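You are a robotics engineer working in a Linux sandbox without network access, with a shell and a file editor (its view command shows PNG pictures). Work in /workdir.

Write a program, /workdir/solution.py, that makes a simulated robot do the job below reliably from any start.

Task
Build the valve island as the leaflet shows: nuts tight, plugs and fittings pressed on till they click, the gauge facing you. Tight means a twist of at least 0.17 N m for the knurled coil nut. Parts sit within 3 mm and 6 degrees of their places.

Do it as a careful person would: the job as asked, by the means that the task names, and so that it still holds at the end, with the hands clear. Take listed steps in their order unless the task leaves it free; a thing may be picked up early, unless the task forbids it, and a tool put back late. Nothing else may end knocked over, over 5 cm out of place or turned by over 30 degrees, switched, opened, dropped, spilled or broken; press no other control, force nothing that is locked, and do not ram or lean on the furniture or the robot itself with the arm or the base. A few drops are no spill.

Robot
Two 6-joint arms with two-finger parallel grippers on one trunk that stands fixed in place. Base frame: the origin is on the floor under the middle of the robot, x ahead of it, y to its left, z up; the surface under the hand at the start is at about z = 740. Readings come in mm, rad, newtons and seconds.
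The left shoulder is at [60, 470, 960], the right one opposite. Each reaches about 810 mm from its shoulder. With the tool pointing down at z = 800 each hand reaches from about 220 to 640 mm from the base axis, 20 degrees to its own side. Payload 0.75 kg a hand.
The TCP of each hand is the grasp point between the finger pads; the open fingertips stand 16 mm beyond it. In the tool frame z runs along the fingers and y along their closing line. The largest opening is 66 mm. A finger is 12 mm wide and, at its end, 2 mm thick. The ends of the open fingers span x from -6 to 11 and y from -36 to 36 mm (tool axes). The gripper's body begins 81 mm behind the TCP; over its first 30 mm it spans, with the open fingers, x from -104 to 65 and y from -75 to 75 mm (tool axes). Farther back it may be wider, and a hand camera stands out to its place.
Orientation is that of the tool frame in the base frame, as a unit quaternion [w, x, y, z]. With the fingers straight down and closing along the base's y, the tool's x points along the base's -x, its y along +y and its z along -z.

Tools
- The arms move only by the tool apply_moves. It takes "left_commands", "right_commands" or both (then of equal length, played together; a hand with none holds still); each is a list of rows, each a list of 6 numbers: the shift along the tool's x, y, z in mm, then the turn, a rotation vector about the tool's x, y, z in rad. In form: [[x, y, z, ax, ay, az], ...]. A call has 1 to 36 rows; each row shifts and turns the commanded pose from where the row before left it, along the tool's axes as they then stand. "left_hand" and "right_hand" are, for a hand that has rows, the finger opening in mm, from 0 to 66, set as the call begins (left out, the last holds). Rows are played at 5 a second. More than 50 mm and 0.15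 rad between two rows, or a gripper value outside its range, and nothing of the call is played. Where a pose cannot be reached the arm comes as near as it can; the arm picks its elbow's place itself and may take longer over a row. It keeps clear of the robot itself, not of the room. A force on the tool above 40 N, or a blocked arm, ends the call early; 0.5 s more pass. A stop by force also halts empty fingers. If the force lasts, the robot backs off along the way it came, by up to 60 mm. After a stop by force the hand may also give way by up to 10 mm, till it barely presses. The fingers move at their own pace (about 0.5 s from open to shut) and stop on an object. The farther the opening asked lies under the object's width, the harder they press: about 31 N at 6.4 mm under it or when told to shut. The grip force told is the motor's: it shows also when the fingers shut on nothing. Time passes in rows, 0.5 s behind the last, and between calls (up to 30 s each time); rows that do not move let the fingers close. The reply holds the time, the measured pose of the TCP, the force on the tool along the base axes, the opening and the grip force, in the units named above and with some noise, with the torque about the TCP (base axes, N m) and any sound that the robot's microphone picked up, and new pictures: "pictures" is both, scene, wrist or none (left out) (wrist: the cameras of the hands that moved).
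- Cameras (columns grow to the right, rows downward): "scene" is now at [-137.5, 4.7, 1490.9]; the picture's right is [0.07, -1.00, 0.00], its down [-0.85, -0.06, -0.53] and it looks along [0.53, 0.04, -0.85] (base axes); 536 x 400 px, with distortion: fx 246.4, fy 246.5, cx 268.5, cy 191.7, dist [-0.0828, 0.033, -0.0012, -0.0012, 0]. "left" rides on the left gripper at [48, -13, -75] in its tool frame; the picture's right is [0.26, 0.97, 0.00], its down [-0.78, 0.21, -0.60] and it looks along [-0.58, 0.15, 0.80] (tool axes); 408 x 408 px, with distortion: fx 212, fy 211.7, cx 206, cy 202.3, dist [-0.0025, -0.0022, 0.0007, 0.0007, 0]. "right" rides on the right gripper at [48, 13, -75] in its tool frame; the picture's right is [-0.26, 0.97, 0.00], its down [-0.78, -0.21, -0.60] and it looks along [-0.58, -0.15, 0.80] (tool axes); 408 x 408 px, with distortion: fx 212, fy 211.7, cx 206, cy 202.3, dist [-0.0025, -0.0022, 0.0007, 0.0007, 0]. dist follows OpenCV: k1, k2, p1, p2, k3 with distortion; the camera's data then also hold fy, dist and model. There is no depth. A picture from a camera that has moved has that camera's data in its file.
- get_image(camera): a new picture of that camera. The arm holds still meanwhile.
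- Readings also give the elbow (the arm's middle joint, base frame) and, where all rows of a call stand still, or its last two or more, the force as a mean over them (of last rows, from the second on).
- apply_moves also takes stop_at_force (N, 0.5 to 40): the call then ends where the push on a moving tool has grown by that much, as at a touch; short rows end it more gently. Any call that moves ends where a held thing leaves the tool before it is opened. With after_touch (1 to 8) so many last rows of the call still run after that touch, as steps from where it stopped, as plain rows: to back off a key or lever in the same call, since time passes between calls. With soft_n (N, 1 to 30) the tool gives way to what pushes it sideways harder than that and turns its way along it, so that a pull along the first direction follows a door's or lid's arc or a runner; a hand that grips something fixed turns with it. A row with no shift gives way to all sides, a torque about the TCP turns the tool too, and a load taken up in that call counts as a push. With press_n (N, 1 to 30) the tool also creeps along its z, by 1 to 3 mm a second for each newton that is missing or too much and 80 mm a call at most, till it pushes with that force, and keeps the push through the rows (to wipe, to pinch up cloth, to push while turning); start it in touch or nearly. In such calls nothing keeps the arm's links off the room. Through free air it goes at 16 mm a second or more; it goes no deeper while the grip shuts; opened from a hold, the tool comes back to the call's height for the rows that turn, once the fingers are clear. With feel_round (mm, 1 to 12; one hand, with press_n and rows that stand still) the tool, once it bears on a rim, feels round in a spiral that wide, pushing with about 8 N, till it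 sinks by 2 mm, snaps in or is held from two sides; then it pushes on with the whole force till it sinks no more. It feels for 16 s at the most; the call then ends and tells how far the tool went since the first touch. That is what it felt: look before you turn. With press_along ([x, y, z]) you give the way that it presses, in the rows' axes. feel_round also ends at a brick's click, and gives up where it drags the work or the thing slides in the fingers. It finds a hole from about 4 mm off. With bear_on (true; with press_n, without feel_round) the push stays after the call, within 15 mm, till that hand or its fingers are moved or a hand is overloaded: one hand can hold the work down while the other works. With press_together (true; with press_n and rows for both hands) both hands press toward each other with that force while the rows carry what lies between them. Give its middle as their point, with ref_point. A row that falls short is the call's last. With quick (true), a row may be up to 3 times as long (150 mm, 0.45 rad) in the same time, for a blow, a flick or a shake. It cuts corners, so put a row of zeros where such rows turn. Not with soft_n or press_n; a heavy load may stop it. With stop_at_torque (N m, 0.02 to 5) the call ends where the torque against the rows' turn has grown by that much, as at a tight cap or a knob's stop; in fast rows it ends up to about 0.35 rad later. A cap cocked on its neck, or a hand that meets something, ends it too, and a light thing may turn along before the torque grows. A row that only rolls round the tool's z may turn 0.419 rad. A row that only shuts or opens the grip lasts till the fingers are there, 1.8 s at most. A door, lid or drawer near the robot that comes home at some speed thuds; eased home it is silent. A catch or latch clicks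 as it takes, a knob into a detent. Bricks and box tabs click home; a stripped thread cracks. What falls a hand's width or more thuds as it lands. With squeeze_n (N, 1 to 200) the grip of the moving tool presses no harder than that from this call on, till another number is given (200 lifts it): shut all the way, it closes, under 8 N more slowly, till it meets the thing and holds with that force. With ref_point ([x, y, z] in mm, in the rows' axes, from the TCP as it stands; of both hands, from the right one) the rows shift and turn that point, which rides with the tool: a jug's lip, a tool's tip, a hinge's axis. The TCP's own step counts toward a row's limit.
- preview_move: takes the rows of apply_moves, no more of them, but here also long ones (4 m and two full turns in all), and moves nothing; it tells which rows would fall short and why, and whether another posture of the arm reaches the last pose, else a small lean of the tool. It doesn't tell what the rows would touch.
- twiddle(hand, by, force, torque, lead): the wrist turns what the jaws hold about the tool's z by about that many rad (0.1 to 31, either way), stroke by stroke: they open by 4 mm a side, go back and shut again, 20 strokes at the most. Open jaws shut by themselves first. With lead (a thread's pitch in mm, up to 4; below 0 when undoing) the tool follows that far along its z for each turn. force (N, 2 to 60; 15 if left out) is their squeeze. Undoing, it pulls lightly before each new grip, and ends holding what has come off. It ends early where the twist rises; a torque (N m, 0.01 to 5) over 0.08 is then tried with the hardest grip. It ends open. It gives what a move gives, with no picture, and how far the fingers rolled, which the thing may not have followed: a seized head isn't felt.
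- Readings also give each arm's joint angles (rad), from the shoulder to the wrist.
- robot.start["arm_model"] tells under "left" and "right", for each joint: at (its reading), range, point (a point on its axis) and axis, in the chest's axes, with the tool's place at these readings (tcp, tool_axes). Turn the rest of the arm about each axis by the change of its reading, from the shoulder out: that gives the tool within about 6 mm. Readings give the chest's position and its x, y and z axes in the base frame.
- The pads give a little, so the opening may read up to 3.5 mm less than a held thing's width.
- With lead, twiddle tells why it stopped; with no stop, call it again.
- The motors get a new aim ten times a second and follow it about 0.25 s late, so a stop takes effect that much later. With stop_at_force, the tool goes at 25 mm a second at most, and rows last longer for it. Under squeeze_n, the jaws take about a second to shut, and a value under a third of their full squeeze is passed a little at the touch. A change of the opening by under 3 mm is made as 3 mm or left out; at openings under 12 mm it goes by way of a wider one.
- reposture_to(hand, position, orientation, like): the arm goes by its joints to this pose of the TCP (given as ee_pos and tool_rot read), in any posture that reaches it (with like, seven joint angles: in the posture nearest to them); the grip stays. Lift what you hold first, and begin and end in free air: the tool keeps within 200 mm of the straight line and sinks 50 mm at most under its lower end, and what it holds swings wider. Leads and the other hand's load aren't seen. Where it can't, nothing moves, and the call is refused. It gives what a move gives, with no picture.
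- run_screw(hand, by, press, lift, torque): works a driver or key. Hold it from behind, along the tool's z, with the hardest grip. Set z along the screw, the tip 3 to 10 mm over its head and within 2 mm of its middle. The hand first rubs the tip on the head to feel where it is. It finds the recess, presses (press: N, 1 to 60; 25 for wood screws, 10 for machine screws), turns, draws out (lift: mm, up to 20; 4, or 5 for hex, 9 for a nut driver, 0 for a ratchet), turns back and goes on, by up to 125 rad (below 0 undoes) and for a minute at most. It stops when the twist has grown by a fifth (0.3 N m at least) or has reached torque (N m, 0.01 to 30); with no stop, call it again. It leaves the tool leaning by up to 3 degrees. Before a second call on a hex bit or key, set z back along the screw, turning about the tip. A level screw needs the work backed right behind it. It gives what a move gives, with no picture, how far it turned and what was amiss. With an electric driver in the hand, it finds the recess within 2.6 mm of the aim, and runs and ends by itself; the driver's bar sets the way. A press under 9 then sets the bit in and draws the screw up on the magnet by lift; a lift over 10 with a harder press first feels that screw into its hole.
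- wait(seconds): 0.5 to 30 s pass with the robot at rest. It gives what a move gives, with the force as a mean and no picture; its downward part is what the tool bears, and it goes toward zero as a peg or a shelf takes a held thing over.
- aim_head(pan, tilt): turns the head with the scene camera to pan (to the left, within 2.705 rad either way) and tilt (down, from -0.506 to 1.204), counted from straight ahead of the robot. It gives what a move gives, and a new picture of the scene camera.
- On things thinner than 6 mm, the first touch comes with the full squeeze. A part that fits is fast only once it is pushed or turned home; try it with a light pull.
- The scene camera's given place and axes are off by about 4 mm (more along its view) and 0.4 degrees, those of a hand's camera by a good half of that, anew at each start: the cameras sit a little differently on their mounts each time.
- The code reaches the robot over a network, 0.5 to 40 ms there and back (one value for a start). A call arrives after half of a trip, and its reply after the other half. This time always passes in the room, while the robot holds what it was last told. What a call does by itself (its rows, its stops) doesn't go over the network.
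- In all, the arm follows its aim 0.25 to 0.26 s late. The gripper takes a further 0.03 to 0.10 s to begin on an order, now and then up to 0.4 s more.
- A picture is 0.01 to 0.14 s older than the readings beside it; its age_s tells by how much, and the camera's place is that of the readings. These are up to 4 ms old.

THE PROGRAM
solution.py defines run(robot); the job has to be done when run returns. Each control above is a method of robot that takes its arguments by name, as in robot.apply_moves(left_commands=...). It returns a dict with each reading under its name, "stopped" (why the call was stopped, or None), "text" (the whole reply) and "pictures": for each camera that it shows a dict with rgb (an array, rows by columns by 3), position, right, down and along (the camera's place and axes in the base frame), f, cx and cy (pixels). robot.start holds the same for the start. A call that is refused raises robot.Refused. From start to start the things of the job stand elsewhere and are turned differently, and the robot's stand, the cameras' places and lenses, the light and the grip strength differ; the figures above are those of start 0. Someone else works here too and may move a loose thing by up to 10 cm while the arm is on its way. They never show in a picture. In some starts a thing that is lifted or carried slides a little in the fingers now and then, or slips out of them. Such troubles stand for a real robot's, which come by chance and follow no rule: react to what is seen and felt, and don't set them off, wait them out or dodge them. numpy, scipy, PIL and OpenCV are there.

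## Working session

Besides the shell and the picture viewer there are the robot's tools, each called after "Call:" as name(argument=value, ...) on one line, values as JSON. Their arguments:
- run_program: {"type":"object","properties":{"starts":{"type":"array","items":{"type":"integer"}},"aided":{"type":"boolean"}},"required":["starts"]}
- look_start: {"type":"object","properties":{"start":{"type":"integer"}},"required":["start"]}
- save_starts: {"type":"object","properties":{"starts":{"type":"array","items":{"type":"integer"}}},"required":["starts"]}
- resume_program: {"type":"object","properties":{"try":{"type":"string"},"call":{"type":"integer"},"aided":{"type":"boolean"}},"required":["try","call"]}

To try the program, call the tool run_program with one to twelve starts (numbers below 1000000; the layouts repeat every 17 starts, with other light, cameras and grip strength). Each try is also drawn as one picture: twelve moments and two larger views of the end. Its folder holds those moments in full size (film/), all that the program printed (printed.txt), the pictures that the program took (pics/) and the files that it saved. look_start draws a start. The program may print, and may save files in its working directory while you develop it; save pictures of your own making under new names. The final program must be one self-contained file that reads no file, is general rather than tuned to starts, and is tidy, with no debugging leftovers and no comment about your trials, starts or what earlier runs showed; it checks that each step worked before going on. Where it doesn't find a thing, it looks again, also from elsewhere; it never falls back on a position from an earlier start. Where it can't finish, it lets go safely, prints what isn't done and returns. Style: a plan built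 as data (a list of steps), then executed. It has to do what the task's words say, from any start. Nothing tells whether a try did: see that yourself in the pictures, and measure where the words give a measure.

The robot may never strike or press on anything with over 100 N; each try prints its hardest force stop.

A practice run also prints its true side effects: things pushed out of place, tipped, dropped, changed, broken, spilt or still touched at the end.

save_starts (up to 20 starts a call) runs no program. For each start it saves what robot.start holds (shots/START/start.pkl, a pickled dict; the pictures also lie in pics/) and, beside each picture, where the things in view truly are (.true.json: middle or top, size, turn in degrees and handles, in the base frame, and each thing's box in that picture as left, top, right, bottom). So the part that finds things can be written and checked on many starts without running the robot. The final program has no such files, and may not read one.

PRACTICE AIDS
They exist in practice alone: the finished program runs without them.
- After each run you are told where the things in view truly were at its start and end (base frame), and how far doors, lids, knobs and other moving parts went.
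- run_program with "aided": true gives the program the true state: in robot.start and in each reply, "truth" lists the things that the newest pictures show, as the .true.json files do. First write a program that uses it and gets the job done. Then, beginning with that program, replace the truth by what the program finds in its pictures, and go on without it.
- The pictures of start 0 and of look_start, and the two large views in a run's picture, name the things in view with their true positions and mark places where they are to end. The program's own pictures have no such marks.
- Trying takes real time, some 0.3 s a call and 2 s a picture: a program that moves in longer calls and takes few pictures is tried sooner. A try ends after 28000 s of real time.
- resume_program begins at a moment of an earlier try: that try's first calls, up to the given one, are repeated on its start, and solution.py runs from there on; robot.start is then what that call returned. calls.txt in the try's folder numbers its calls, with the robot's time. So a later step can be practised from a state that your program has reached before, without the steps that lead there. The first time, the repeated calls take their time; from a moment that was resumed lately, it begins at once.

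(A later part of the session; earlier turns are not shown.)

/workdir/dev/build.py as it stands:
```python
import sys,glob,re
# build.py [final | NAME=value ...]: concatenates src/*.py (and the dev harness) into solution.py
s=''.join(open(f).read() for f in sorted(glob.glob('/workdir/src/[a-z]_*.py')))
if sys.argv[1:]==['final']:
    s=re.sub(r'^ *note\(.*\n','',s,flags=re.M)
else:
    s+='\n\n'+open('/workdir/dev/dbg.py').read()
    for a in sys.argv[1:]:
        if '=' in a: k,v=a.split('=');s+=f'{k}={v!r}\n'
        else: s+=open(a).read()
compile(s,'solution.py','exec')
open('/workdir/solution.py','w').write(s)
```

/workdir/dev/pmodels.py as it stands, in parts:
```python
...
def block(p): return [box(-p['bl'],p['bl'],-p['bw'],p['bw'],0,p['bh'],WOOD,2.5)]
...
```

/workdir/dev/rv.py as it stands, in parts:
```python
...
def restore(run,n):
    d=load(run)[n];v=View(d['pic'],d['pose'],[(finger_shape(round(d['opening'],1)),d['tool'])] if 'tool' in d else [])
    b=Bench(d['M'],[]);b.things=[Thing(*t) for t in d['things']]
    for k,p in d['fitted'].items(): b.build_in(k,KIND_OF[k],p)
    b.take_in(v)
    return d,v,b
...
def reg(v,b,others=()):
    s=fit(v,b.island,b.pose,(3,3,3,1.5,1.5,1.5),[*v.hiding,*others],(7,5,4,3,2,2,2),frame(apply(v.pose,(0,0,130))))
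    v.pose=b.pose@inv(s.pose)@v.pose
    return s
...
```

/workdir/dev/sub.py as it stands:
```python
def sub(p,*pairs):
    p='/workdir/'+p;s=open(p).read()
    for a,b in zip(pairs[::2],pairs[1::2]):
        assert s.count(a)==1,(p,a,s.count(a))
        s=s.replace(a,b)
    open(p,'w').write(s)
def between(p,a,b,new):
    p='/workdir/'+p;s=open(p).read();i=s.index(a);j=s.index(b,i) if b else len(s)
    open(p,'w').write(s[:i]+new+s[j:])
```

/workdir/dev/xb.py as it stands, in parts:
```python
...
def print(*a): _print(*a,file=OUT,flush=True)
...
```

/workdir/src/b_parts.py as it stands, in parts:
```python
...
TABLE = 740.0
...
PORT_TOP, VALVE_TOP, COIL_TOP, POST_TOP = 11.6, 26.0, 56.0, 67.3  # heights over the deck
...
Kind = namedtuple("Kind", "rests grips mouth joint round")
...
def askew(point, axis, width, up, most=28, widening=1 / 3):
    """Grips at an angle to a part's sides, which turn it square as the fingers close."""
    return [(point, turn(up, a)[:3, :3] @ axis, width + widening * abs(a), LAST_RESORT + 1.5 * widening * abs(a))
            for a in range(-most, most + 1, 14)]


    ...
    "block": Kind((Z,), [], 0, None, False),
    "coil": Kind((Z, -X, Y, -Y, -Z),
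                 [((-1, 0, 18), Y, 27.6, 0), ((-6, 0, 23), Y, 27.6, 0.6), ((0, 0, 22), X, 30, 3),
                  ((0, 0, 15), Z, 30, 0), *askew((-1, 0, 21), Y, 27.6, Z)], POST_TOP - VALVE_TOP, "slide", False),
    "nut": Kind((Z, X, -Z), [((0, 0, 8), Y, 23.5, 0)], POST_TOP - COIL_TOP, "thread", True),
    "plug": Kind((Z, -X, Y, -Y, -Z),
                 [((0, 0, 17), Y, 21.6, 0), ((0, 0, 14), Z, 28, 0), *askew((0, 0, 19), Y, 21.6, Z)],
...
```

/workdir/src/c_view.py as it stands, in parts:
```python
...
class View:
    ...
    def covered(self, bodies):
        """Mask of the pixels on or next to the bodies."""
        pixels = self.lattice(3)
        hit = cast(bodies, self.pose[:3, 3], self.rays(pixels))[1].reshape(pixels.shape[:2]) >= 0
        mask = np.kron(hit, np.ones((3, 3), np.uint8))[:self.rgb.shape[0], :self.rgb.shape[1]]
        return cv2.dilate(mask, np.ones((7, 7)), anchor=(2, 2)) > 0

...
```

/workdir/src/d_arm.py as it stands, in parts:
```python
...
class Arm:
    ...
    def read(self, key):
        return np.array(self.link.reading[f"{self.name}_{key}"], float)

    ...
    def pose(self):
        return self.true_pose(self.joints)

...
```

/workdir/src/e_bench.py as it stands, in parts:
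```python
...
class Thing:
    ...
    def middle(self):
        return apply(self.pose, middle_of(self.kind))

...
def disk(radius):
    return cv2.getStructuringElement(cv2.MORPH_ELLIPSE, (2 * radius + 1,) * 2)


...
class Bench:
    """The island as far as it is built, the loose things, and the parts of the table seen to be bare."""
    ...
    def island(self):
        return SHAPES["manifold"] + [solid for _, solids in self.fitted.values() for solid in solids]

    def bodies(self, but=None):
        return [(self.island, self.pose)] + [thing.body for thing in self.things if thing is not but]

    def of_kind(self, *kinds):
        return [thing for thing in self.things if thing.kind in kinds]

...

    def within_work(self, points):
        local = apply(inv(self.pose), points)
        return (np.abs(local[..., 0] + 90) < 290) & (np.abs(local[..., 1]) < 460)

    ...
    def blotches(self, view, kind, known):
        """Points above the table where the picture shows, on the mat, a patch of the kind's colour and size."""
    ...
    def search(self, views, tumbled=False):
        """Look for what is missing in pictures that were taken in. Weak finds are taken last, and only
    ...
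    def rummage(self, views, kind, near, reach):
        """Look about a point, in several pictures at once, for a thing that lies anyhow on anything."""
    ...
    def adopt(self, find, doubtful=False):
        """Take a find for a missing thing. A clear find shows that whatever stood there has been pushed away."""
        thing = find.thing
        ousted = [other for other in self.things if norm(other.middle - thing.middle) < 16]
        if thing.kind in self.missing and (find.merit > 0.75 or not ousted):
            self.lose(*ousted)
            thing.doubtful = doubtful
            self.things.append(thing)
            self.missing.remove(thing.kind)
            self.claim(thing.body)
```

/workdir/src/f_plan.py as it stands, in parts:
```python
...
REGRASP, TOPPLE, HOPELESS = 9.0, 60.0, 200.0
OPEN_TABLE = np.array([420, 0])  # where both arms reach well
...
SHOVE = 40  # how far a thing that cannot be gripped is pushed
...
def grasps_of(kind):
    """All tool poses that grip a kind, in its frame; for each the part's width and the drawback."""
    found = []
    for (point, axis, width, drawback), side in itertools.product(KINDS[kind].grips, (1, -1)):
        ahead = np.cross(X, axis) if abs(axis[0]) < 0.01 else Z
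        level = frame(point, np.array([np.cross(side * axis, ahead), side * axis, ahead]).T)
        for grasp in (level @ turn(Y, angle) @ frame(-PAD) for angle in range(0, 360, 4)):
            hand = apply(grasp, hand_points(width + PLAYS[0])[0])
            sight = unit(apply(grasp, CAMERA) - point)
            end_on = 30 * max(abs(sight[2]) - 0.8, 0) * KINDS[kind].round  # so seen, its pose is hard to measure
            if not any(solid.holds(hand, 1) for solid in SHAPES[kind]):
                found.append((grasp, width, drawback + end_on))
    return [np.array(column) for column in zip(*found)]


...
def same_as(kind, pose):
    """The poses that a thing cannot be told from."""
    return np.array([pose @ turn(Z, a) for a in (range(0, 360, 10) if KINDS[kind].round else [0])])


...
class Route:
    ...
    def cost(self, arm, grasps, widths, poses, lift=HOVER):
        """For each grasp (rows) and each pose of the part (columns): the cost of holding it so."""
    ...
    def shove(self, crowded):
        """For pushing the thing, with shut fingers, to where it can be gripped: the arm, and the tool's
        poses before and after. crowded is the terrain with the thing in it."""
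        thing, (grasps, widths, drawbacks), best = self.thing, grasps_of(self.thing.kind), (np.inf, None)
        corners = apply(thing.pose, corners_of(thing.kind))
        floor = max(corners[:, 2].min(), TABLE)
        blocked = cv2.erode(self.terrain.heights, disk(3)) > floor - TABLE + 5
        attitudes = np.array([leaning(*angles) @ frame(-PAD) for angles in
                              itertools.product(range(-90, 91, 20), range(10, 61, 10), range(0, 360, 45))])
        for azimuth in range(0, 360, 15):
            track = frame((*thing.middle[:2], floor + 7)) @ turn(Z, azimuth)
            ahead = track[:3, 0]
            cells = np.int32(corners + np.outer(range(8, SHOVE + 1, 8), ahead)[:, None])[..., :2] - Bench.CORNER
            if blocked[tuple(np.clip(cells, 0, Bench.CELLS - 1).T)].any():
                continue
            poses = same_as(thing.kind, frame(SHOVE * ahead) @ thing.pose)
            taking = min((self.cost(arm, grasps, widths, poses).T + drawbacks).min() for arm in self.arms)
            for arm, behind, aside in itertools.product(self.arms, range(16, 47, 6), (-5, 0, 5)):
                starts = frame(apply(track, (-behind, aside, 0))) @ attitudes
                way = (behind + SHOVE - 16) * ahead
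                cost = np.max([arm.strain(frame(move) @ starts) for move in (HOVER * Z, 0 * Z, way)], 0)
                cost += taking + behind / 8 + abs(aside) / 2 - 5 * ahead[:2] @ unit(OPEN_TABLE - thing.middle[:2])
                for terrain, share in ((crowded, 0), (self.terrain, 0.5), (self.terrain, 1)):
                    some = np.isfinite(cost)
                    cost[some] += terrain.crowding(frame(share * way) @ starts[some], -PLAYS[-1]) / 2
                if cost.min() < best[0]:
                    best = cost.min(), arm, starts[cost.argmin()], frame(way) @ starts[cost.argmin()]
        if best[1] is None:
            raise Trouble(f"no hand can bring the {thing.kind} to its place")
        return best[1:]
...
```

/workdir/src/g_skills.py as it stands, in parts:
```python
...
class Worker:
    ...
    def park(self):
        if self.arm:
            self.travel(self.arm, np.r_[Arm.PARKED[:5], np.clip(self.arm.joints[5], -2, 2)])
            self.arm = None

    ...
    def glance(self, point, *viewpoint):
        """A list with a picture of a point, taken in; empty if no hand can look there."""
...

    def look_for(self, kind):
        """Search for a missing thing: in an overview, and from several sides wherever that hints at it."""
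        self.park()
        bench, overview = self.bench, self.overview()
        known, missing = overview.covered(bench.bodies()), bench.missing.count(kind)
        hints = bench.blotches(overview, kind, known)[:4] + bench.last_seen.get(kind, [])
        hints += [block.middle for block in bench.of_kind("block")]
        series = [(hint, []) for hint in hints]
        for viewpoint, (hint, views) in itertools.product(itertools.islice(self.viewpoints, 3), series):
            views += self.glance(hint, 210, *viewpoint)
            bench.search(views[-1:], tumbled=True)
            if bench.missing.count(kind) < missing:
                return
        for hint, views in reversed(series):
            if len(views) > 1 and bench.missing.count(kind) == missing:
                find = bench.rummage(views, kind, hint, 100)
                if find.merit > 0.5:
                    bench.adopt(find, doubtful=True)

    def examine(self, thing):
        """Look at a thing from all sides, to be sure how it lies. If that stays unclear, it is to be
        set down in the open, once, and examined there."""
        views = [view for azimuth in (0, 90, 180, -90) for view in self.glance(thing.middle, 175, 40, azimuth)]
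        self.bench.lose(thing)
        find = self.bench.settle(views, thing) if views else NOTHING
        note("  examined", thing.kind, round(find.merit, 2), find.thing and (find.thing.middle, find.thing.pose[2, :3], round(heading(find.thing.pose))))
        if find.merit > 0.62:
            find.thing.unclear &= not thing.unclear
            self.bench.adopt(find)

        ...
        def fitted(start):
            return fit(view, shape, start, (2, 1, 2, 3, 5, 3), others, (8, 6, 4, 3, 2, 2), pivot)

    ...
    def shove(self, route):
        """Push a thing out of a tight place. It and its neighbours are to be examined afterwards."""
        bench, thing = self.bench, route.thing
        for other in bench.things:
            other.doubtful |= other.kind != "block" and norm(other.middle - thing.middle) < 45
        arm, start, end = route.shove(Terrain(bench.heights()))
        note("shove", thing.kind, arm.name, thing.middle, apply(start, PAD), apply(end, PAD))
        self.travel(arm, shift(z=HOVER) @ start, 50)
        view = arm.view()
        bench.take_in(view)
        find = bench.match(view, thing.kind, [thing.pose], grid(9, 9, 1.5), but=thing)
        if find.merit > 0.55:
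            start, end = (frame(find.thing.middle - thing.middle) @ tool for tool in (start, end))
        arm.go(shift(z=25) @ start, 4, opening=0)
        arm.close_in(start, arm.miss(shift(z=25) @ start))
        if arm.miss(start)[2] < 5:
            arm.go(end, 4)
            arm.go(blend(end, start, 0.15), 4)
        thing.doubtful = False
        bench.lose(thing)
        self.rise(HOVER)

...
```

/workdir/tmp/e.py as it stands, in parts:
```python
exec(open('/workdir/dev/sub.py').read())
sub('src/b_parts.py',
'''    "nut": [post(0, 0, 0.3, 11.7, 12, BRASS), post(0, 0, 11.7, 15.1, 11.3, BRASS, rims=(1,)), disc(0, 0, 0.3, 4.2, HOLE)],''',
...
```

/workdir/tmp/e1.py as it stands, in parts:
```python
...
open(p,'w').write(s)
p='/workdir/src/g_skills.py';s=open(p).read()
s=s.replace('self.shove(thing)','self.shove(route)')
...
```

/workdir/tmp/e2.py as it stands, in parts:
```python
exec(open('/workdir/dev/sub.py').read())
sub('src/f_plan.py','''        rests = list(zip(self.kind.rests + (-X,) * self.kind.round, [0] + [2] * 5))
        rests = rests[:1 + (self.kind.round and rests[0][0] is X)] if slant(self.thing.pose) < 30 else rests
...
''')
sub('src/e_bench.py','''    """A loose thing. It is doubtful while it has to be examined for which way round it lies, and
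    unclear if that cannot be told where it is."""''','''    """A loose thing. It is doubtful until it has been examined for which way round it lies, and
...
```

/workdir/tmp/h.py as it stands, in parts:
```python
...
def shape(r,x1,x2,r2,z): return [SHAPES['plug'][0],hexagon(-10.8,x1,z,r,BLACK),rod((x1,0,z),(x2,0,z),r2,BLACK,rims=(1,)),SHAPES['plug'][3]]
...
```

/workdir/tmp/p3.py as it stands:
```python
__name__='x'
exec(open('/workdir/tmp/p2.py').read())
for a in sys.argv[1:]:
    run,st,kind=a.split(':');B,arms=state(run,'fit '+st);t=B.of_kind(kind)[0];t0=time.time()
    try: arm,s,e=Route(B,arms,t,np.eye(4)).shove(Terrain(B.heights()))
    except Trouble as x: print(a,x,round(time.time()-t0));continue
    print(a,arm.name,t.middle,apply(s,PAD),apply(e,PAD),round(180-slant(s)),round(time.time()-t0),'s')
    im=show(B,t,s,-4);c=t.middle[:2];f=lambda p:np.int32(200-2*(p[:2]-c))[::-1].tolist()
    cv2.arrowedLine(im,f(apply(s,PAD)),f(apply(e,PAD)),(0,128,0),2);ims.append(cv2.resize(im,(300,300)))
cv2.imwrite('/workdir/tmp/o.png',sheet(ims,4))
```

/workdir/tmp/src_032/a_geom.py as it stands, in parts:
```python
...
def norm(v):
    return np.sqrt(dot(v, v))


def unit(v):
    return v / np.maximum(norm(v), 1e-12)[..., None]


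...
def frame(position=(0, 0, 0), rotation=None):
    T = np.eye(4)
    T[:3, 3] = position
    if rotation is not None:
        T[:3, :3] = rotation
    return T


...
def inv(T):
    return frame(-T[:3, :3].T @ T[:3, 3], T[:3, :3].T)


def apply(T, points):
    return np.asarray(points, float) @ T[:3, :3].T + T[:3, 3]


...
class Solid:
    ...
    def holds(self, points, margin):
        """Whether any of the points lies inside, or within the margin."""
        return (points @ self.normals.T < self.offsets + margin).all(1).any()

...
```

View /workdir/tmp/o.png

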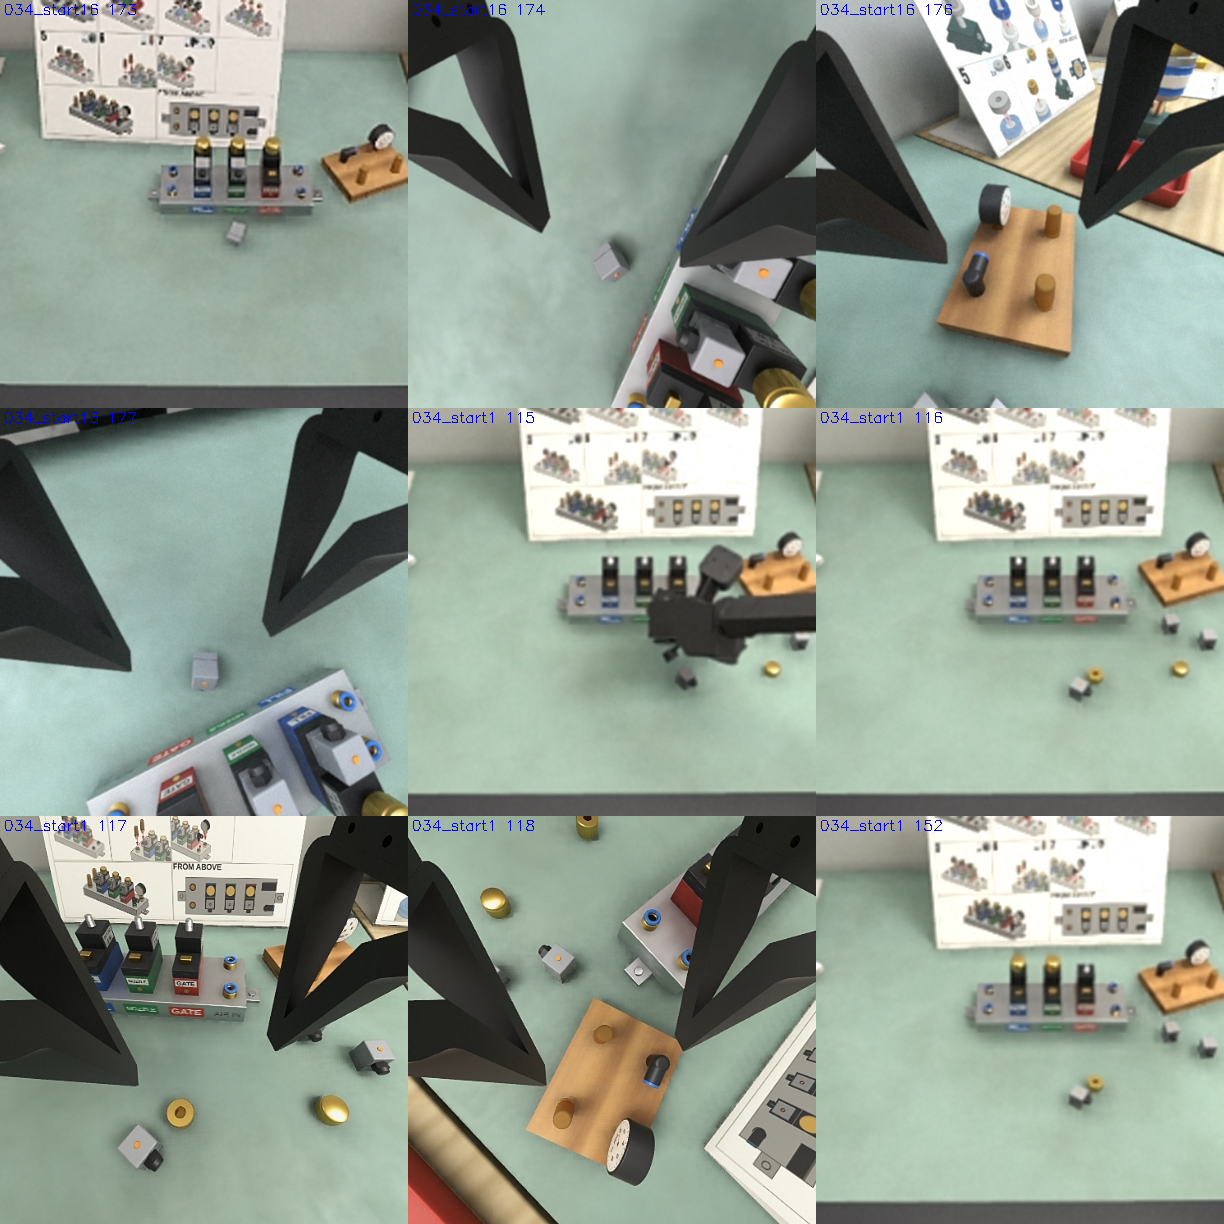

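```bash
cd /workdir && ls runs/034_start4/*.pkl runs/034_start12/*.pkl | head -40; python tmp/p2.py "034_start4:blue nut:coil:red coil" "034_start12:blue coil:red valve:red valve"; sed -n 1,228p src/a_geom.py | grep -n "def holds" -A8
```

```text
runs/034_start12/log.pkl
runs/034_start12/state_fit_blue_coil.pkl
runs/034_start12/state_fit_blue_nut.pkl
runs/034_start12/state_fit_blue_plug.pkl
runs/034_start12/state_fit_blue_valve.pkl
runs/034_start12/state_fit_front_left_silencer.pkl
runs/034_start12/state_fit_front_right_elbow.pkl
runs/034_start12/state_fit_green_coil.pkl
runs/034_start12/state_fit_green_nut.pkl
runs/034_start12/state_fit_green_plug.pkl
runs/034_start12/state_fit_green_valve.pkl
runs/034_start12/state_fit_rear_left_silencer.pkl
runs/034_start12/state_fit_rear_right_gauge.pkl
runs/034_start12/state_fit_red_valve.pkl
runs/034_start12/views.pkl
runs/034_start4/log.pkl
runs/034_start4/state_fit_blue_coil.pkl
runs/034_start4/state_fit_blue_nut.pkl
runs/034_start4/state_fit_blue_plug.pkl
runs/034_start4/state_fit_blue_valve.pkl
runs/034_start4/state_fit_front_left_silencer.pkl
runs/034_start4/state_fit_front_right_elbow.pkl
runs/034_start4/state_fit_green_coil.pkl
runs/034_start4/state_fit_green_nut.pkl
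runs/034_start4/state_fit_green_plug.pkl
runs/034_start4/state_fit_green_valve.pkl
runs/034_start4/state_fit_rear_left_silencer.pkl
runs/034_start4/state_fit_rear_right_gauge.pkl
runs/034_start4/state_fit_red_coil.pkl
runs/034_start4/state_fit_red_nut.pkl
runs/034_start4/state_fit_red_valve.pkl
runs/034_start4/views.pkl
034_start4:blue nut:coil:red coil [605.1  154.47 753.7 ] inf inf remaining 10.0 4 s
   left reach 0 of 104 free 0
   right reach 0 of 104 free 0
034_start12:blue coil:red valve:red valve [494.7  110.4  746.44] inf inf remaining 10.0 11 s
   left reach 0 of 0 free 0
   right reach 0 of 0 free 0
135:    def holds(self, points, margin):
136-        """Whether any of the points lies inside, or within the margin."""
137-        return (points @ self.normals.T < self.offsets + margin).all(1).any()
138-
139-    def outline(self, eye):
140-        """Edge points and their tangents, with a barrel's contour as seen from the eye."""
141-        if self.barrel is None:
142-            return self.points, self.tangents
143-        start, end, r0, r1 = self.barrel
```

View /workdir/tmp/o.png

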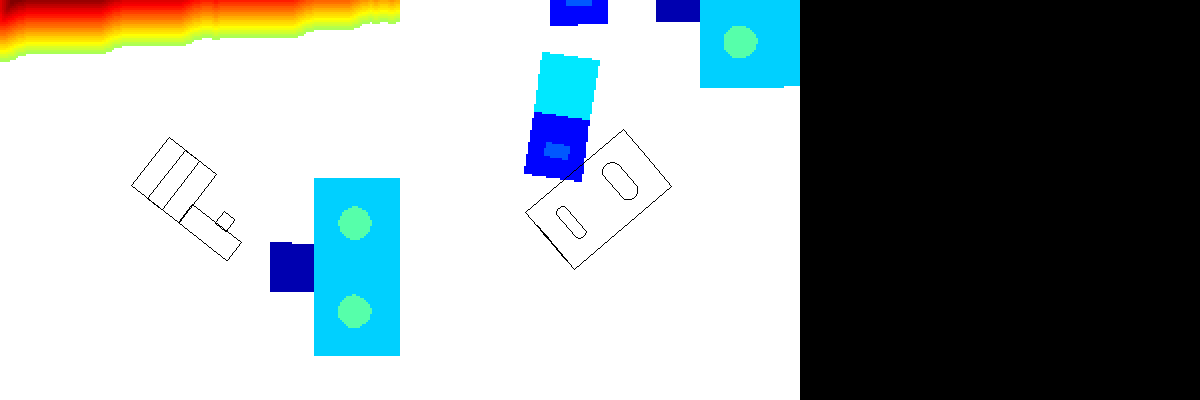

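```bash
cd /workdir && cp -r src tmp/src_034 && cat > tmp/e3.py <<'EOF'
exec(open('/workdir/dev/sub.py').read())
sub('src/f_plan.py','''        floor = max(corners[:, 2].min(), TABLE)
        blocked = cv2.erode(self.terrain.heights, disk(3)) > floor - TABLE + 5
''','''        floor, ground = max(corners[:, 2].min(), TABLE), TABLE + cv2.erode(self.terrain.heights, disk(3))
''','''            cells = np.int32(corners + np.outer(range(8, SHOVE + 1, 8), ahead)[:, None])[..., :2] - Bench.CORNER
            if blocked[tuple(np.clip(cells, 0, Bench.CELLS - 1).T)].any():
                continue
            poses = same_as(thing.kind, frame(SHOVE * ahead) @ thing.pose)
            taking = min((self.cost(arm, grasps, widths, poses).T + drawbacks).min() for arm in self.arms)
''','''            cells = np.int32(corners + np.outer(range(8, SHOVE + 1, 8), ahead)[:, None])[..., :2] - Bench.CORNER
            if (ground[tuple(np.clip(cells, 0, Bench.CELLS - 1).T)].T > corners[:, 2] + 5).any():
                continue
            poses = same_as(thing.kind, frame(SHOVE * ahead) @ thing.pose)
            inward = ahead[:2] @ unit(OPEN_TABLE - thing.middle[:2])
            taking = min(*((self.cost(arm, grasps, widths, poses).T + drawbacks).min() for arm in self.arms),
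                         TOPPLE if inward > 0 else np.inf)
''','''taking + behind / 8 + abs(aside) / 2 - 5 * ahead[:2] @ unit(OPEN_TABLE - thing.middle[:2])''','''taking + behind / 8 + abs(aside) / 2 - 5 * inward''',
'''to where it can be gripped: the arm, and the tool's
        poses before and after. crowded is the terrain with the thing in it."""''','''to where it can be gripped or at least toward the open
        table: the arm, and the tool's poses before and after. crowded is the terrain with the thing in it."""''')
sub('src/b_parts.py','''    "coil": Kind((Z, -X, Y, -Y, -Z),
                 [((-1, 0, 18), Y, 27.6, 0), ((-6, 0, 23), Y, 27.6, 0.6), ((0, 0, 22), X, 30, 3),
                  ((0, 0, 15), Z, 30, 0), *askew((-1, 0, 21), Y, 27.6, Z)], POST_TOP - VALVE_TOP, "slide", False),''',
'''    "coil": Kind((Z, -X, Y, -Y, -Z),
                 [((-1, 0, 18), Y, 27.6, 0), ((-6, 0, 23), Y, 27.6, 0.6), ((0, 0, 22), X, 30, 3),
                  ((0, 0, 15), Z, 30, 0), *askew((-1, 0, 21), Y, 27.6, Z), *askew((0, 0, 15), Z, 30, Y)],
                 POST_TOP - VALVE_TOP, "slide", False),''',
'''    "plug": Kind((Z, -X, Y, -Y, -Z),''','''    "plug": Kind((Z, -X, Y, -Y, -Z, 0.8 * X + 0.6 * Z),''')
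sub('src/e_bench.py','''    def within_work(self, points):''','''    def suspect(self, point, reach):
        """The things about a point may have been pushed, and are to be examined."""
        for thing in self.things:
            thing.doubtful |= thing.kind != "block" and norm((thing.middle - point)[:2]) < reach

    def within_work(self, points):''',
'''        """Take a find for a missing thing. A clear find shows that whatever stood there has been pushed away."""
        thing = find.thing
        ousted = [other for other in self.things if norm(other.middle - thing.middle) < 16]
        if thing.kind in self.missing and (find.merit > 0.75 or not ousted):
''','''        """Take a find for a missing thing, unless it is a part of the island. A clear find shows that whatever
        stood there has been pushed away."""
        thing = find.thing
        bulk = apply(inv(self.pose) @ thing.pose, thing.shape[0].centre[None])
        built_in = any(solid.holds(bulk, 0) for _, solids in self.fitted.values() for solid in solids)
        ousted = [other for other in self.things if norm(other.middle - thing.middle) < 16]
        if thing.kind in self.missing and not built_in and (find.merit > 0.75 or not ousted):
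''')
between('src/g_skills.py','    def look_for(self, kind):','    def examine(','''    def look_for(self, kind):
        """Search for a missing thing: in an overview, and from several sides wherever that hints at it."""
        self.park()
        bench, overview = self.bench, self.overview()
        known, missing = overview.covered(bench.bodies()), bench.missing.count(kind)
        series = [(hint, 24, []) for hint in bench.blotches(overview, kind, known)[:4]]
        series += [(hint, 100, []) for hint in bench.last_seen.get(kind, [])]
        series += [(block.middle, 100, []) for block in bench.of_kind("block")]
        for viewpoint, (hint, _, views) in itertools.product(itertools.islice(self.viewpoints, 3), series):
            views += self.glance(hint, 210, *viewpoint)
            bench.search(views[-1:], tumbled=True)
            if bench.missing.count(kind) < missing:
                return
        finds = [bench.rummage(views, kind, hint, reach) for hint, reach, views in series if len(views) > 1]
        for find in sorted(finds, key=lambda find: -find.merit):
            if find.merit > 0.5:
                bench.adopt(find, doubtful=True)
        for hint in bench.last_seen.get(kind, []):
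            bench.suspect(hint, 70)

''')
sub('src/g_skills.py','''        for other in bench.things:
            other.doubtful |= other.kind != "block" and norm(other.middle - thing.middle) < 45
''','''        bench.suspect(thing.middle, 45)
''')
EOF
python tmp/e3.py && python dev/build.py && python tmp/p2.py "034_start4:blue nut:coil:red coil" && python tmp/p3.py "034_start4:blue nut:coil" "034_start12:blue coil:red valve" "033_start10:front right elbow:silencer" "033_start9:blue plug:nut" "033_start1:blue nut:coil" "033_start2:blue nut:coil" "033_start10:blue nut:coil"
```

```text
034_start4:blue nut:coil:red coil [605.1  154.47 753.7 ] inf inf remaining 10.0 5 s
   left reach 0 of 174 free 0
   right reach 0 of 174 free 0
034_start4:blue nut:coil left [607.35 132.95 753.28] [639.87 165.48 747.  ] [590.38 115.98 747.  ] 40 4 s
034_start12:blue coil:red valve left [480.35 116.65 757.52] [480.35 162.65 747.  ] [480.35  92.65 747.  ] 20 4 s
033_start10:front right elbow:silencer right [ 575.02 -228.59  747.76] [ 607.16 -204.26  747.  ] [ 551.74 -236.26  747.  ] 20 4 s
033_start9:blue plug:nut right [ 431.13 -176.33  751.41] [ 460.57 -193.33  747.  ] [ 410.34 -164.33  747.  ] 30 3 s
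033_start1:blue nut:coil left [649.34 100.88 752.65] [661.25 145.31 747.  ] [643.13  77.69 747.  ] 50 3 s
033_start2:blue nut:coil no hand can bring the coil to its place 2
033_start10:blue nut:coil no hand can bring the coil to its place 2
```

```bash
cd /workdir && python - <<'EOF'
exec(open('/workdir/dev/sub.py').read())
sub('src/f_plan.py','ahead = np.cross(X, axis) if abs(axis[0]) < 0.01 else Z','ahead = next(square for square in (Z, Y, X) if abs(square @ axis) < 0.01)')
EOF
python dev/build.py && python tmp/p2.py "034_start4:blue nut:coil:red coil" "033_start1:blue nut:coil:red coil" "033_start2:blue nut:coil:red coil" "033_start10:blue nut:coil:red coil"; cat > tmp/t1.py <<'EOF'
exec(open('/workdir/dev/rv.py').read())
for run,ns,kind in (('034_start16',(174,177,180),'plug'),):
    for n in ns:
        d,v,b=restore(run,n);b.missing=[kind]
        if d['arm']!='scene': reg(v,b)
        b.search([v],tumbled=True);print(n,b.missing,[(t.kind,t.middle,t.pose[2,:3]) for t in b.of_kind(kind)])
EOF
python tmp/t1.py
```

```text
034_start4:blue nut:coil:red coil [605.1  154.47 753.7 ] inf 62.5 remaining 10.0 4 s
   left reach 15 of 417 free 9
   right reach 0 of 417 free 0
033_start1:blue nut:coil:red coil [665.38  86.35 752.75] inf inf remaining 10.0 3 s
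   left reach 0 of 417 free 0
   right reach 0 of 417 free 0
033_start2:blue nut:coil:red coil [639.42  57.26 769.06] inf inf remaining 10.0 4 s
   left reach 15 of 442 free 0
   right reach 0 of 442 free 0
033_start10:blue nut:coil:red coil [640.74  43.25 752.11] inf inf remaining 10.0 4 s
   left reach 0 of 417 free 0
   right reach 0 of 417 free 0
  match plug 0.69 (array([472.62, -45.82, 748.54]), 152, 53)
174 ['plug'] []
  match plug 0.8 (array([472.67, -46.11, 748.95]), 152, 53)
177 [] [('plug', array([485.24, -52.94, 753.71]), array([ 0.8, -0. ,  0.6]))]
  match plug 0.75 (array([472.6 , -45.83, 748.77]), 153, 53)
  match plug 0.51 (array([691.31,  84.82, 748.27]), 177, 53)
180 ['plug'] []
```

```bash
cd /workdir && python dev/build.py dev/inj.py SEED=11
```

```text
(no output)
```

Call:
run_program(starts=[0,3,5,6,7,8,11,13], aided=true)

```text
start 0: the program ran to its end; ended at 3564 s after 1895 calls; force stops 0; side effects: none; picture: runs/035_start0/film.png
truly, at the start (base frame, mm): blue valve middle [379.0, 102.0, 753.0], turned -88.0 degrees; solenoid coil middle [624.0, 258.0, 755.0], turned -58.0 degrees; green valve middle [394.0, 237.0, 753.0], turned -106.0 degrees; solenoid coil middle [471.0, 71.0, 755.0], turned -78.0 degrees; red valve middle [377.0, 147.0, 753.0], turned -90.0 degrees; solenoid coil middle [585.0, 139.0, 755.0], turned -113.0 degrees; knurled coil nut middle [397.0, -220.0, 748.0], turned 121.0 degrees; coil plug middle [464.0, -199.0, 754.0], turned -125.0 degrees; knurled coil nut middle [477.0, -314.0, 748.0], turned 72.0 degrees; coil plug middle [527.0, -311.0, 754.0], turned -113.0 degrees; knurled coil nut middle [445.0, -249.0, 748.0], turned 88.0 degrees; coil plug middle [499.0, -247.0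, 754.0], turned -75.0 degrees; bronze silencer middle [605.0, -250.0, 770.0], turned -68.0 degrees; bronze silencer middle [631.0, -315.0, 770.0], turned -68.0 degrees; stem elbow middle [660.0, -235.0, 765.0], turned -68.0 degrees; pressure gauge middle [683.0, -294.0, 778.0], turned -68.0 degrees
truly, at the end (base frame, mm): blue valve middle [577.0, 3.0, 781.0], turned -91.0 degrees; solenoid coil middle [575.0, -108.0, 809.0], turned -90.0 degrees; green valve middle [577.0, -52.0, 781.0], turned -90.0 degrees; solenoid coil middle [576.0, 3.0, 809.0], turned -90.0 degrees; red valve middle [577.0, -107.0, 781.0], turned -90.0 degrees; solenoid coil middle [576.0, -52.0, 809.0], turned -91.0 degrees; knurled coil nut middle [591.0, 2.0, 840.0], turned 21.0 degrees; coil plug middle [553.0, -108.0, 819.0], turned -91.0 degrees; knurled coil nut middle [591.0, -107.0, 840.0], turned 64.0 degrees; coil plug middle [553.0, 3.0, 819.0], turned -89.0 degrees; knurled coil nut middle [591.0, -53.0, 840.0], turned 150.0 degrees; coil plug middle [553.0, -52.0, 819.0], turned -91.0 degrees; bronze silencer middle [447.0, -324.0, 748.0], turned -14.0 degrees; bronze silencer middle [599.0, 52.0, 791.0], turned -109.0 degrees; stem elbow middle [551.0, -164.0, 786.0], turned -89.0 degrees; pressure gauge middle [603.0, -157.0, 800.0], turned -89.0 degrees
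FAILED front left silencer fit front left silencer: no silencer is to be seen
The valve island is built.

start 3: the program ran to its end; ended at 2706 s after 1564 calls; force stops 0; side effects: none; picture: runs/035_start3/film.png
truly, at the start (base frame, mm): blue valve middle [383.0, 26.0, 753.0], turned -115.0 degrees; solenoid coil middle [689.0, 267.0, 755.0], turned -82.0 degrees; green valve middle [468.0, 277.0, 753.0], turned -51.0 degrees; solenoid coil middle [456.0, 115.0, 755.0], turned -74.0 degrees; red valve middle [406.0, 195.0, 753.0], turned -94.0 degrees; solenoid coil middle [547.0, 165.0, 755.0], turned -100.0 degrees; knurled coil nut middle [484.0, -156.0, 748.0], turned 126.0 degrees; coil plug middle [503.0, -238.0, 754.0], turned -84.0 degrees; knurled coil nut middle [404.0, -191.0, 748.0], turned 69.0 degrees; coil plug middle [568.0, -267.0, 754.0], turned -103.0 degrees; knurled coil nut middle [470.0, -318.0, 748.0], turned 117.0 degrees; coil plug middle [563.0, -358.0, 754.0], turned -55.0 degrees; bronze silencer middle [650.0, -256.0, 770.0], turned -102.0 degrees; bronze silencer middle [636.0, -324.0, 770.0], turned -102.0 degrees; stem elbow middle [704.0, -274.0, 765.0], turned -102.0 degrees; pressure gauge middle [690.0, -336.0, 778.0], turned -102.0 degrees
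truly, at the end (base frame, mm): blue valve middle [577.0, 3.0, 781.0], turned -90.0 degrees; solenoid coil middle [575.0, -107.0, 809.0], turned -90.0 degrees; green valve middle [577.0, -52.0, 781.0], turned -91.0 degrees; solenoid coil middle [575.0, 2.0, 809.0], turned -90.0 degrees; red valve middle [577.0, -107.0, 781.0], turned -90.0 degrees; solenoid coil middle [576.0, -52.0, 809.0], turned -91.0 degrees; knurled coil nut middle [591.0, -107.0, 840.0], turned 81.0 degrees; coil plug middle [553.0, -52.0, 819.0], turned -90.0 degrees; knurled coil nut middle [591.0, -52.0, 840.0], turned 124.0 degrees; coil plug middle [553.0, 3.0, 819.0], turned -91.0 degrees; knurled coil nut middle [591.0, 3.0, 840.0], turned -159.0 degrees; coil plug middle [553.0, -107.0, 819.0], turned -90.0 degrees; bronze silencer middle [555.0, 53.0, 791.0], turned -157.0 degrees; bronze silencer middle [599.0, 53.0, 791.0], turned -47.0 degrees; stem elbow middle [551.0, -164.0, 786.0], turned -89.0 degrees; pressure gauge middle [603.0, -157.0, 800.0], turned -91.0 degrees
The valve island is built.

start 5: the program ran to its end; ended at 2675 s after 1558 calls; force stops 0; side effects: none; picture: runs/035_start5/film.png
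truly, at the start (base frame, mm): blue valve middle [459.0, 32.0, 753.0], turned -69.0 degrees; solenoid coil middle [490.0, 156.0, 755.0], turned -94.0 degrees; green valve middle [428.0, 271.0, 753.0], turned -73.0 degrees; solenoid coil middle [573.0, 197.0, 755.0], turned -98.0 degrees; red valve middle [383.0, 186.0, 753.0], turned -59.0 degrees; solenoid coil middle [656.0, 132.0, 755.0], turned -61.0 degrees; knurled coil nut middle [376.0, -116.0, 748.0], turned 70.0 degrees; coil plug middle [475.0, -119.0, 754.0], turned -102.0 degrees; knurled coil nut middle [482.0, -242.0, 748.0], turned 77.0 degrees; coil plug middle [401.0, -268.0, 754.0], turned -91.0 degrees; knurled coil nut middle [433.0, -349.0, 748.0], turned 109.0 degrees; coil plug middle [491.0, -351.0, 754.0], turned -71.0 degrees; bronze silencer middle [656.0, -246.0, 770.0], turned -124.0 degrees; bronze silencer middle [617.0, -305.0, 770.0], turned -124.0 degrees; stem elbow middle [699.0, -283.0, 765.0], turned -124.0 degrees; pressure gauge middle [663.0, -336.0, 778.0], turned -124.0 degrees
truly, at the end (base frame, mm): blue valve middle [577.0, 3.0, 781.0], turned -88.0 degrees; solenoid coil middle [576.0, 3.0, 809.0], turned -91.0 degrees; green valve middle [577.0, -53.0, 781.0], turned -90.0 degrees; solenoid coil middle [576.0, -53.0, 809.0], turned -90.0 degrees; red valve middle [577.0, -107.0, 781.0], turned -90.0 degrees; solenoid coil middle [576.0, -107.0, 809.0], turned -91.0 degrees; knurled coil nut middle [591.0, -107.0, 840.0], turned 97.0 degrees; coil plug middle [553.0, 3.0, 819.0], turned -91.0 degrees; knurled coil nut middle [591.0, 2.0, 840.0], turned 107.0 degrees; coil plug middle [553.0, -53.0, 819.0], turned -90.0 degrees; knurled coil nut middle [591.0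, -53.0, 840.0], turned -161.0 degrees; coil plug middle [553.0, -107.0, 819.0], turned -91.0 degrees; bronze silencer middle [555.0, 52.0, 791.0], turned -128.0 degrees; bronze silencer middle [599.0, 53.0, 791.0], turned -59.0 degrees; stem elbow middle [551.0, -164.0, 786.0], turned -90.0 degrees; pressure gauge middle [603.0, -157.0, 800.0], turned -89.0 degrees
The valve island is built.

start 6: the program ran to its end; ended at 3018 s after 1669 calls; force stops 0; side effects: none; picture: runs/035_start6/film.png
truly, at the start (base frame, mm): blue valve middle [449.0, 54.0, 753.0], turned -120.0 degrees; solenoid coil middle [624.0, 271.0, 755.0], turned -61.0 degrees; green valve middle [476.0, 256.0, 753.0], turned -106.0 degrees; solenoid coil middle [639.0, 197.0, 755.0], turned -111.0 degrees; red valve middle [371.0, 165.0, 753.0], turned -118.0 degrees; solenoid coil middle [668.0, 98.0, 755.0], turned -85.0 degrees; knurled coil nut middle [415.0, -223.0, 748.0], turned 95.0 degrees; coil plug middle [488.0, -228.0, 754.0], turned -116.0 degrees; knurled coil nut middle [452.0, -285.0, 748.0], turned 94.0 degrees; coil plug middle [511.0, -304.0, 754.0], turned -57.0 degrees; knurled coil nut middle [372.0, -282.0, 748.0], turned 127.0 degrees; coil plug middle [439.0, -370.0, 754.0], turned -84.0 degrees; bronze silencer middle [587.0, -273.0, 770.0], turned -91.0 degrees; bronze silencer middle [586.0, -343.0, 770.0], turned -91.0 degrees; stem elbow middle [643.0, -281.0, 765.0], turned -91.0 degrees; pressure gauge middle [642.0, -344.0, 778.0], turned -91.0 degrees
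truly, at the end (base frame, mm): blue valve middle [577.0, 3.0, 781.0], turned -90.0 degrees; solenoid coil middle [576.0, 3.0, 809.0], turned -89.0 degrees; green valve middle [577.0, -53.0, 781.0], turned -90.0 degrees; solenoid coil middle [576.0, -52.0, 809.0], turned -90.0 degrees; red valve middle [577.0, -107.0, 781.0], turned -90.0 degrees; solenoid coil middle [575.0, -107.0, 809.0], turned -91.0 degrees; knurled coil nut middle [591.0, 3.0, 840.0], turned 6.0 degrees; coil plug middle [553.0, 2.0, 819.0], turned -89.0 degrees; knurled coil nut middle [591.0, -107.0, 840.0], turned 22.0 degrees; coil plug middle [553.0, -52.0, 819.0], turned -90.0 degrees; knurled coil nut middle [591.0, -52.0, 840.0], turned 19.0 degrees; coil plug middle [553.0, -107.0, 819.0], turned -91.0 degrees; bronze silencer middle [555.0, 52.0, 791.0], turned -167.0 degrees; bronze silencer middle [599.0, 52.0, 791.0], turned -74.0 degrees; stem elbow middle [551.0, -164.0, 786.0], turned -89.0 degrees; pressure gauge middle [603.0, -157.0, 800.0], turned -90.0 degrees
The valve island is built.

start 7: the program ran to its end; ended at 2870 s after 1637 calls; force stops 0; side effects: none; picture: runs/035_start7/film.png
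truly, at the start (base frame, mm): blue valve middle [430.0, 25.0, 753.0], turned -83.0 degrees; solenoid coil middle [628.0, 265.0, 755.0], turned -72.0 degrees; green valve middle [382.0, 176.0, 753.0], turned -85.0 degrees; solenoid coil middle [612.0, 192.0, 755.0], turned -94.0 degrees; red valve middle [500.0, 217.0, 753.0], turned -96.0 degrees; solenoid coil middle [488.0, 115.0, 755.0], turned -70.0 degrees; knurled coil nut middle [480.0, -104.0, 748.0], turned 77.0 degrees; coil plug middle [488.0, -199.0, 754.0], turned -86.0 degrees; knurled coil nut middle [342.0, -260.0, 748.0], turned 102.0 degrees; coil plug middle [522.0, -252.0, 754.0], turned -100.0 degrees; knurled coil nut middle [381.0, -308.0, 748.0], turned 81.0 degrees; coil plug middle [465.0, -291.0, 754.0], turned -67.0 degrees; bronze silencer middle [607.0, -261.0, 770.0], turned -85.0 degrees; bronze silencer middle [614.0, -331.0, 770.0], turned -85.0 degrees; stem elbow middle [664.0, -263.0, 765.0], turned -85.0 degrees; pressure gauge middle [669.0, -326.0, 778.0], turned -85.0 degrees
truly, at the end (base frame, mm): blue valve middle [577.0, 2.0, 781.0], turned -90.0 degrees; solenoid coil middle [575.0, -108.0, 809.0], turned -90.0 degrees; green valve middle [577.0, -53.0, 781.0], turned -90.0 degrees; solenoid coil middle [576.0, -52.0, 809.0], turned -90.0 degrees; red valve middle [577.0, -108.0, 781.0], turned -90.0 degrees; solenoid coil middle [576.0, 3.0, 809.0], turned -90.0 degrees; knurled coil nut middle [591.0, 3.0, 840.0], turned -74.0 degrees; coil plug middle [553.0, -108.0, 819.0], turned -89.0 degrees; knurled coil nut middle [591.0, -107.0, 840.0], turned 163.0 degrees; coil plug middle [553.0, 3.0, 819.0], turned -90.0 degrees; knurled coil nut middle [591.0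, -53.0, 840.0], turned -17.0 degrees; coil plug middle [553.0, -52.0, 819.0], turned -89.0 degrees; bronze silencer middle [555.0, 53.0, 791.0], turned 175.0 degrees; stem elbow middle [551.0, -164.0, 786.0], turned -90.0 degrees; pressure gauge middle [603.0, -157.0, 800.0], turned -89.0 degrees; white star segment middle [483.0, 423.0, 746.0], turned -86.0 degrees
The valve island is built.

start 8: the program ran to its end; ended at 2442 s after 1396 calls; force stops 0; side effects: none; picture: runs/035_start8/film.png
truly, at the start (base frame, mm): blue valve middle [364.0, 35.0, 753.0], turned -54.0 degrees; solenoid coil middle [555.0, 278.0, 755.0], turned -76.0 degrees; green valve middle [358.0, 142.0, 753.0], turned -111.0 degrees; solenoid coil middle [487.0, 212.0, 755.0], turned -120.0 degrees; red valve middle [465.0, 85.0, 753.0], turned -68.0 degrees; solenoid coil middle [613.0, 147.0, 755.0], turned -77.0 degrees; knurled coil nut middle [352.0, -140.0, 748.0], turned 128.0 degrees; coil plug middle [459.0, -149.0, 754.0], turned -116.0 degrees; knurled coil nut middle [469.0, -246.0, 748.0], turned 64.0 degrees; coil plug middle [451.0, -319.0, 754.0], turned -93.0 degrees; knurled coil nut middle [352.0, -349.0, 748.0], turned 92.0 degrees; coil plug middle [419.0, -249.0, 754.0], turned -69.0 degrees; bronze silencer middle [594.0, -273.0, 770.0], turned -65.0 degrees; bronze silencer middle [623.0, -336.0, 770.0], turned -65.0 degrees; stem elbow middle [647.0, -255.0, 765.0], turned -65.0 degrees; pressure gauge middle [674.0, -313.0, 778.0], turned -65.0 degrees
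truly, at the end (base frame, mm): blue valve middle [577.0, 2.0, 781.0], turned -90.0 degrees; solenoid coil middle [576.0, 2.0, 809.0], turned -90.0 degrees; green valve middle [577.0, -52.0, 781.0], turned -90.0 degrees; solenoid coil middle [576.0, -52.0, 809.0], turned -90.0 degrees; red valve middle [577.0, -108.0, 781.0], turned -90.0 degrees; solenoid coil middle [576.0, -107.0, 809.0], turned -91.0 degrees; knurled coil nut middle [591.0, 3.0, 840.0], turned 19.0 degrees; coil plug middle [553.0, 2.0, 819.0], turned -89.0 degrees; knurled coil nut middle [591.0, -52.0, 840.0], turned 164.0 degrees; coil plug middle [553.0, -52.0, 819.0], turned -89.0 degrees; knurled coil nut middle [591.0, -107.0, 840.0], turned 175.0 degrees; coil plug middle [553.0, -107.0, 819.0], turned -92.0 degrees; bronze silencer middle [599.0, 52.0, 791.0], turned 138.0 degrees; bronze silencer middle [555.0, 53.0, 791.0], turned -34.0 degrees; stem elbow middle [551.0, -164.0, 786.0], turned -90.0 degrees; pressure gauge middle [603.0, -158.0, 800.0], turned -90.0 degrees
The valve island is built.

start 11: the program ran to its end; ended at 3567 s after 1973 calls; force stops 0; side effects: none; picture: runs/035_start11/film.png
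truly, at the start (base frame, mm): blue valve middle [377.0, 0.0, 753.0], turned -126.0 degrees; solenoid coil middle [626.0, 259.0, 755.0], turned -74.0 degrees; green valve middle [388.0, 159.0, 753.0], turned -90.0 degrees; solenoid coil middle [675.0, 186.0, 755.0], turned -82.0 degrees; red valve middle [508.0, 243.0, 753.0], turned -78.0 degrees; solenoid coil middle [536.0, 123.0, 755.0], turned -64.0 degrees; knurled coil nut middle [368.0, -164.0, 748.0], turned 51.0 degrees; coil plug middle [468.0, -203.0, 754.0], turned -73.0 degrees; knurled coil nut middle [385.0, -288.0, 748.0], turned 60.0 degrees; coil plug middle [516.0, -300.0, 754.0], turned -116.0 degrees; knurled coil nut middle [446.0, -373.0, 748.0], turned 94.0 degrees; coil plug middle [489.0, -246.0, 754.0], turned -88.0 degrees; bronze silencer middle [592.0, -262.0, 770.0], turned -70.0 degrees; bronze silencer middle [617.0, -328.0, 770.0], turned -70.0 degrees; stem elbow middle [647.0, -249.0, 765.0], turned -70.0 degrees; pressure gauge middle [669.0, -308.0, 778.0], turned -70.0 degrees
truly, at the end (base frame, mm): blue valve middle [577.0, 2.0, 781.0], turned -89.0 degrees; solenoid coil middle [576.0, -52.0, 809.0], turned -91.0 degrees; green valve middle [577.0, -52.0, 781.0], turned -90.0 degrees; solenoid coil middle [575.0, -107.0, 809.0], turned -90.0 degrees; red valve middle [577.0, -108.0, 781.0], turned -90.0 degrees; solenoid coil middle [576.0, 3.0, 809.0], turned -89.0 degrees; knurled coil nut middle [591.0, 3.0, 840.0], turned 95.0 degrees; coil plug middle [553.0, -52.0, 819.0], turned -90.0 degrees; knurled coil nut middle [591.0, -108.0, 840.0], turned 5.0 degrees; coil plug middle [553.0, 2.0, 819.0], turned -89.0 degrees; knurled coil nut middle [591.0, -52.0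, 840.0], turned -161.0 degrees; coil plug middle [553.0, -107.0, 819.0], turned -91.0 degrees; bronze silencer middle [599.0, 53.0, 791.0], turned -104.0 degrees; bronze silencer middle [555.0, 52.0, 791.0], turned -145.0 degrees; stem elbow middle [551.0, -164.0, 786.0], turned -89.0 degrees; pressure gauge middle [391.0, 2.0, 750.0], turned -106.0 degrees
FAILED rear right gauge fit rear right gauge: the gauge does not go on
The valve island is built.

start 13: the program ran to its end; ended at 2579 s after 1518 calls; force stops 0; side effects: none; picture: runs/035_start13/film.png
truly, at the start (base frame, mm): blue valve middle [410.0, 76.0, 753.0], turned -89.0 degrees; solenoid coil middle [669.0, 291.0, 755.0], turned -95.0 degrees; green valve middle [460.0, 136.0, 753.0], turned -96.0 degrees; solenoid coil middle [587.0, 206.0, 755.0], turned -94.0 degrees; red valve middle [496.0, 228.0, 753.0], turned -120.0 degrees; solenoid coil middle [586.0, 149.0, 755.0], turned -113.0 degrees; knurled coil nut middle [364.0, -157.0, 748.0], turned 99.0 degrees; coil plug middle [467.0, -198.0, 754.0], turned -72.0 degrees; knurled coil nut middle [436.0, -256.0, 748.0], turned 68.0 degrees; coil plug middle [460.0, -322.0, 754.0], turned -52.0 degrees; knurled coil nut middle [404.0, -369.0, 748.0], turned 92.0 degrees; coil plug middle [527.0, -266.0, 754.0], turned -112.0 degrees; bronze silencer middle [618.0, -276.0, 770.0], turned -80.0 degrees; bronze silencer middle [631.0, -344.0, 770.0], turned -80.0 degrees; stem elbow middle [675.0, -272.0, 765.0], turned -80.0 degrees; pressure gauge middle [686.0, -335.0, 778.0], turned -80.0 degrees
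truly, at the end (base frame, mm): blue valve middle [577.0, 2.0, 781.0], turned -90.0 degrees; solenoid coil middle [576.0, -108.0, 809.0], turned -90.0 degrees; green valve middle [577.0, -52.0, 781.0], turned -90.0 degrees; solenoid coil middle [575.0, 3.0, 809.0], turned -91.0 degrees; red valve middle [577.0, -108.0, 781.0], turned -90.0 degrees; solenoid coil middle [576.0, -52.0, 809.0], turned -89.0 degrees; knurled coil nut middle [591.0, -52.0, 840.0], turned 142.0 degrees; coil plug middle [553.0, -53.0, 819.0], turned -90.0 degrees; knurled coil nut middle [591.0, 3.0, 840.0], turned -19.0 degrees; coil plug middle [553.0, -108.0, 819.0], turned -89.0 degrees; knurled coil nut middle [591.0, -108.0, 840.0], turned -22.0 degrees; coil plug middle [553.0, 3.0, 819.0], turned -90.0 degrees; bronze silencer middle [599.0, 53.0, 791.0], turned 108.0 degrees; bronze silencer middle [555.0, 53.0, 791.0], turned -96.0 degrees; stem elbow middle [551.0, -164.0, 786.0], turned -90.0 degrees; pressure gauge middle [603.0, -157.0, 800.0], turned -90.0 degrees
The valve island is built.
```

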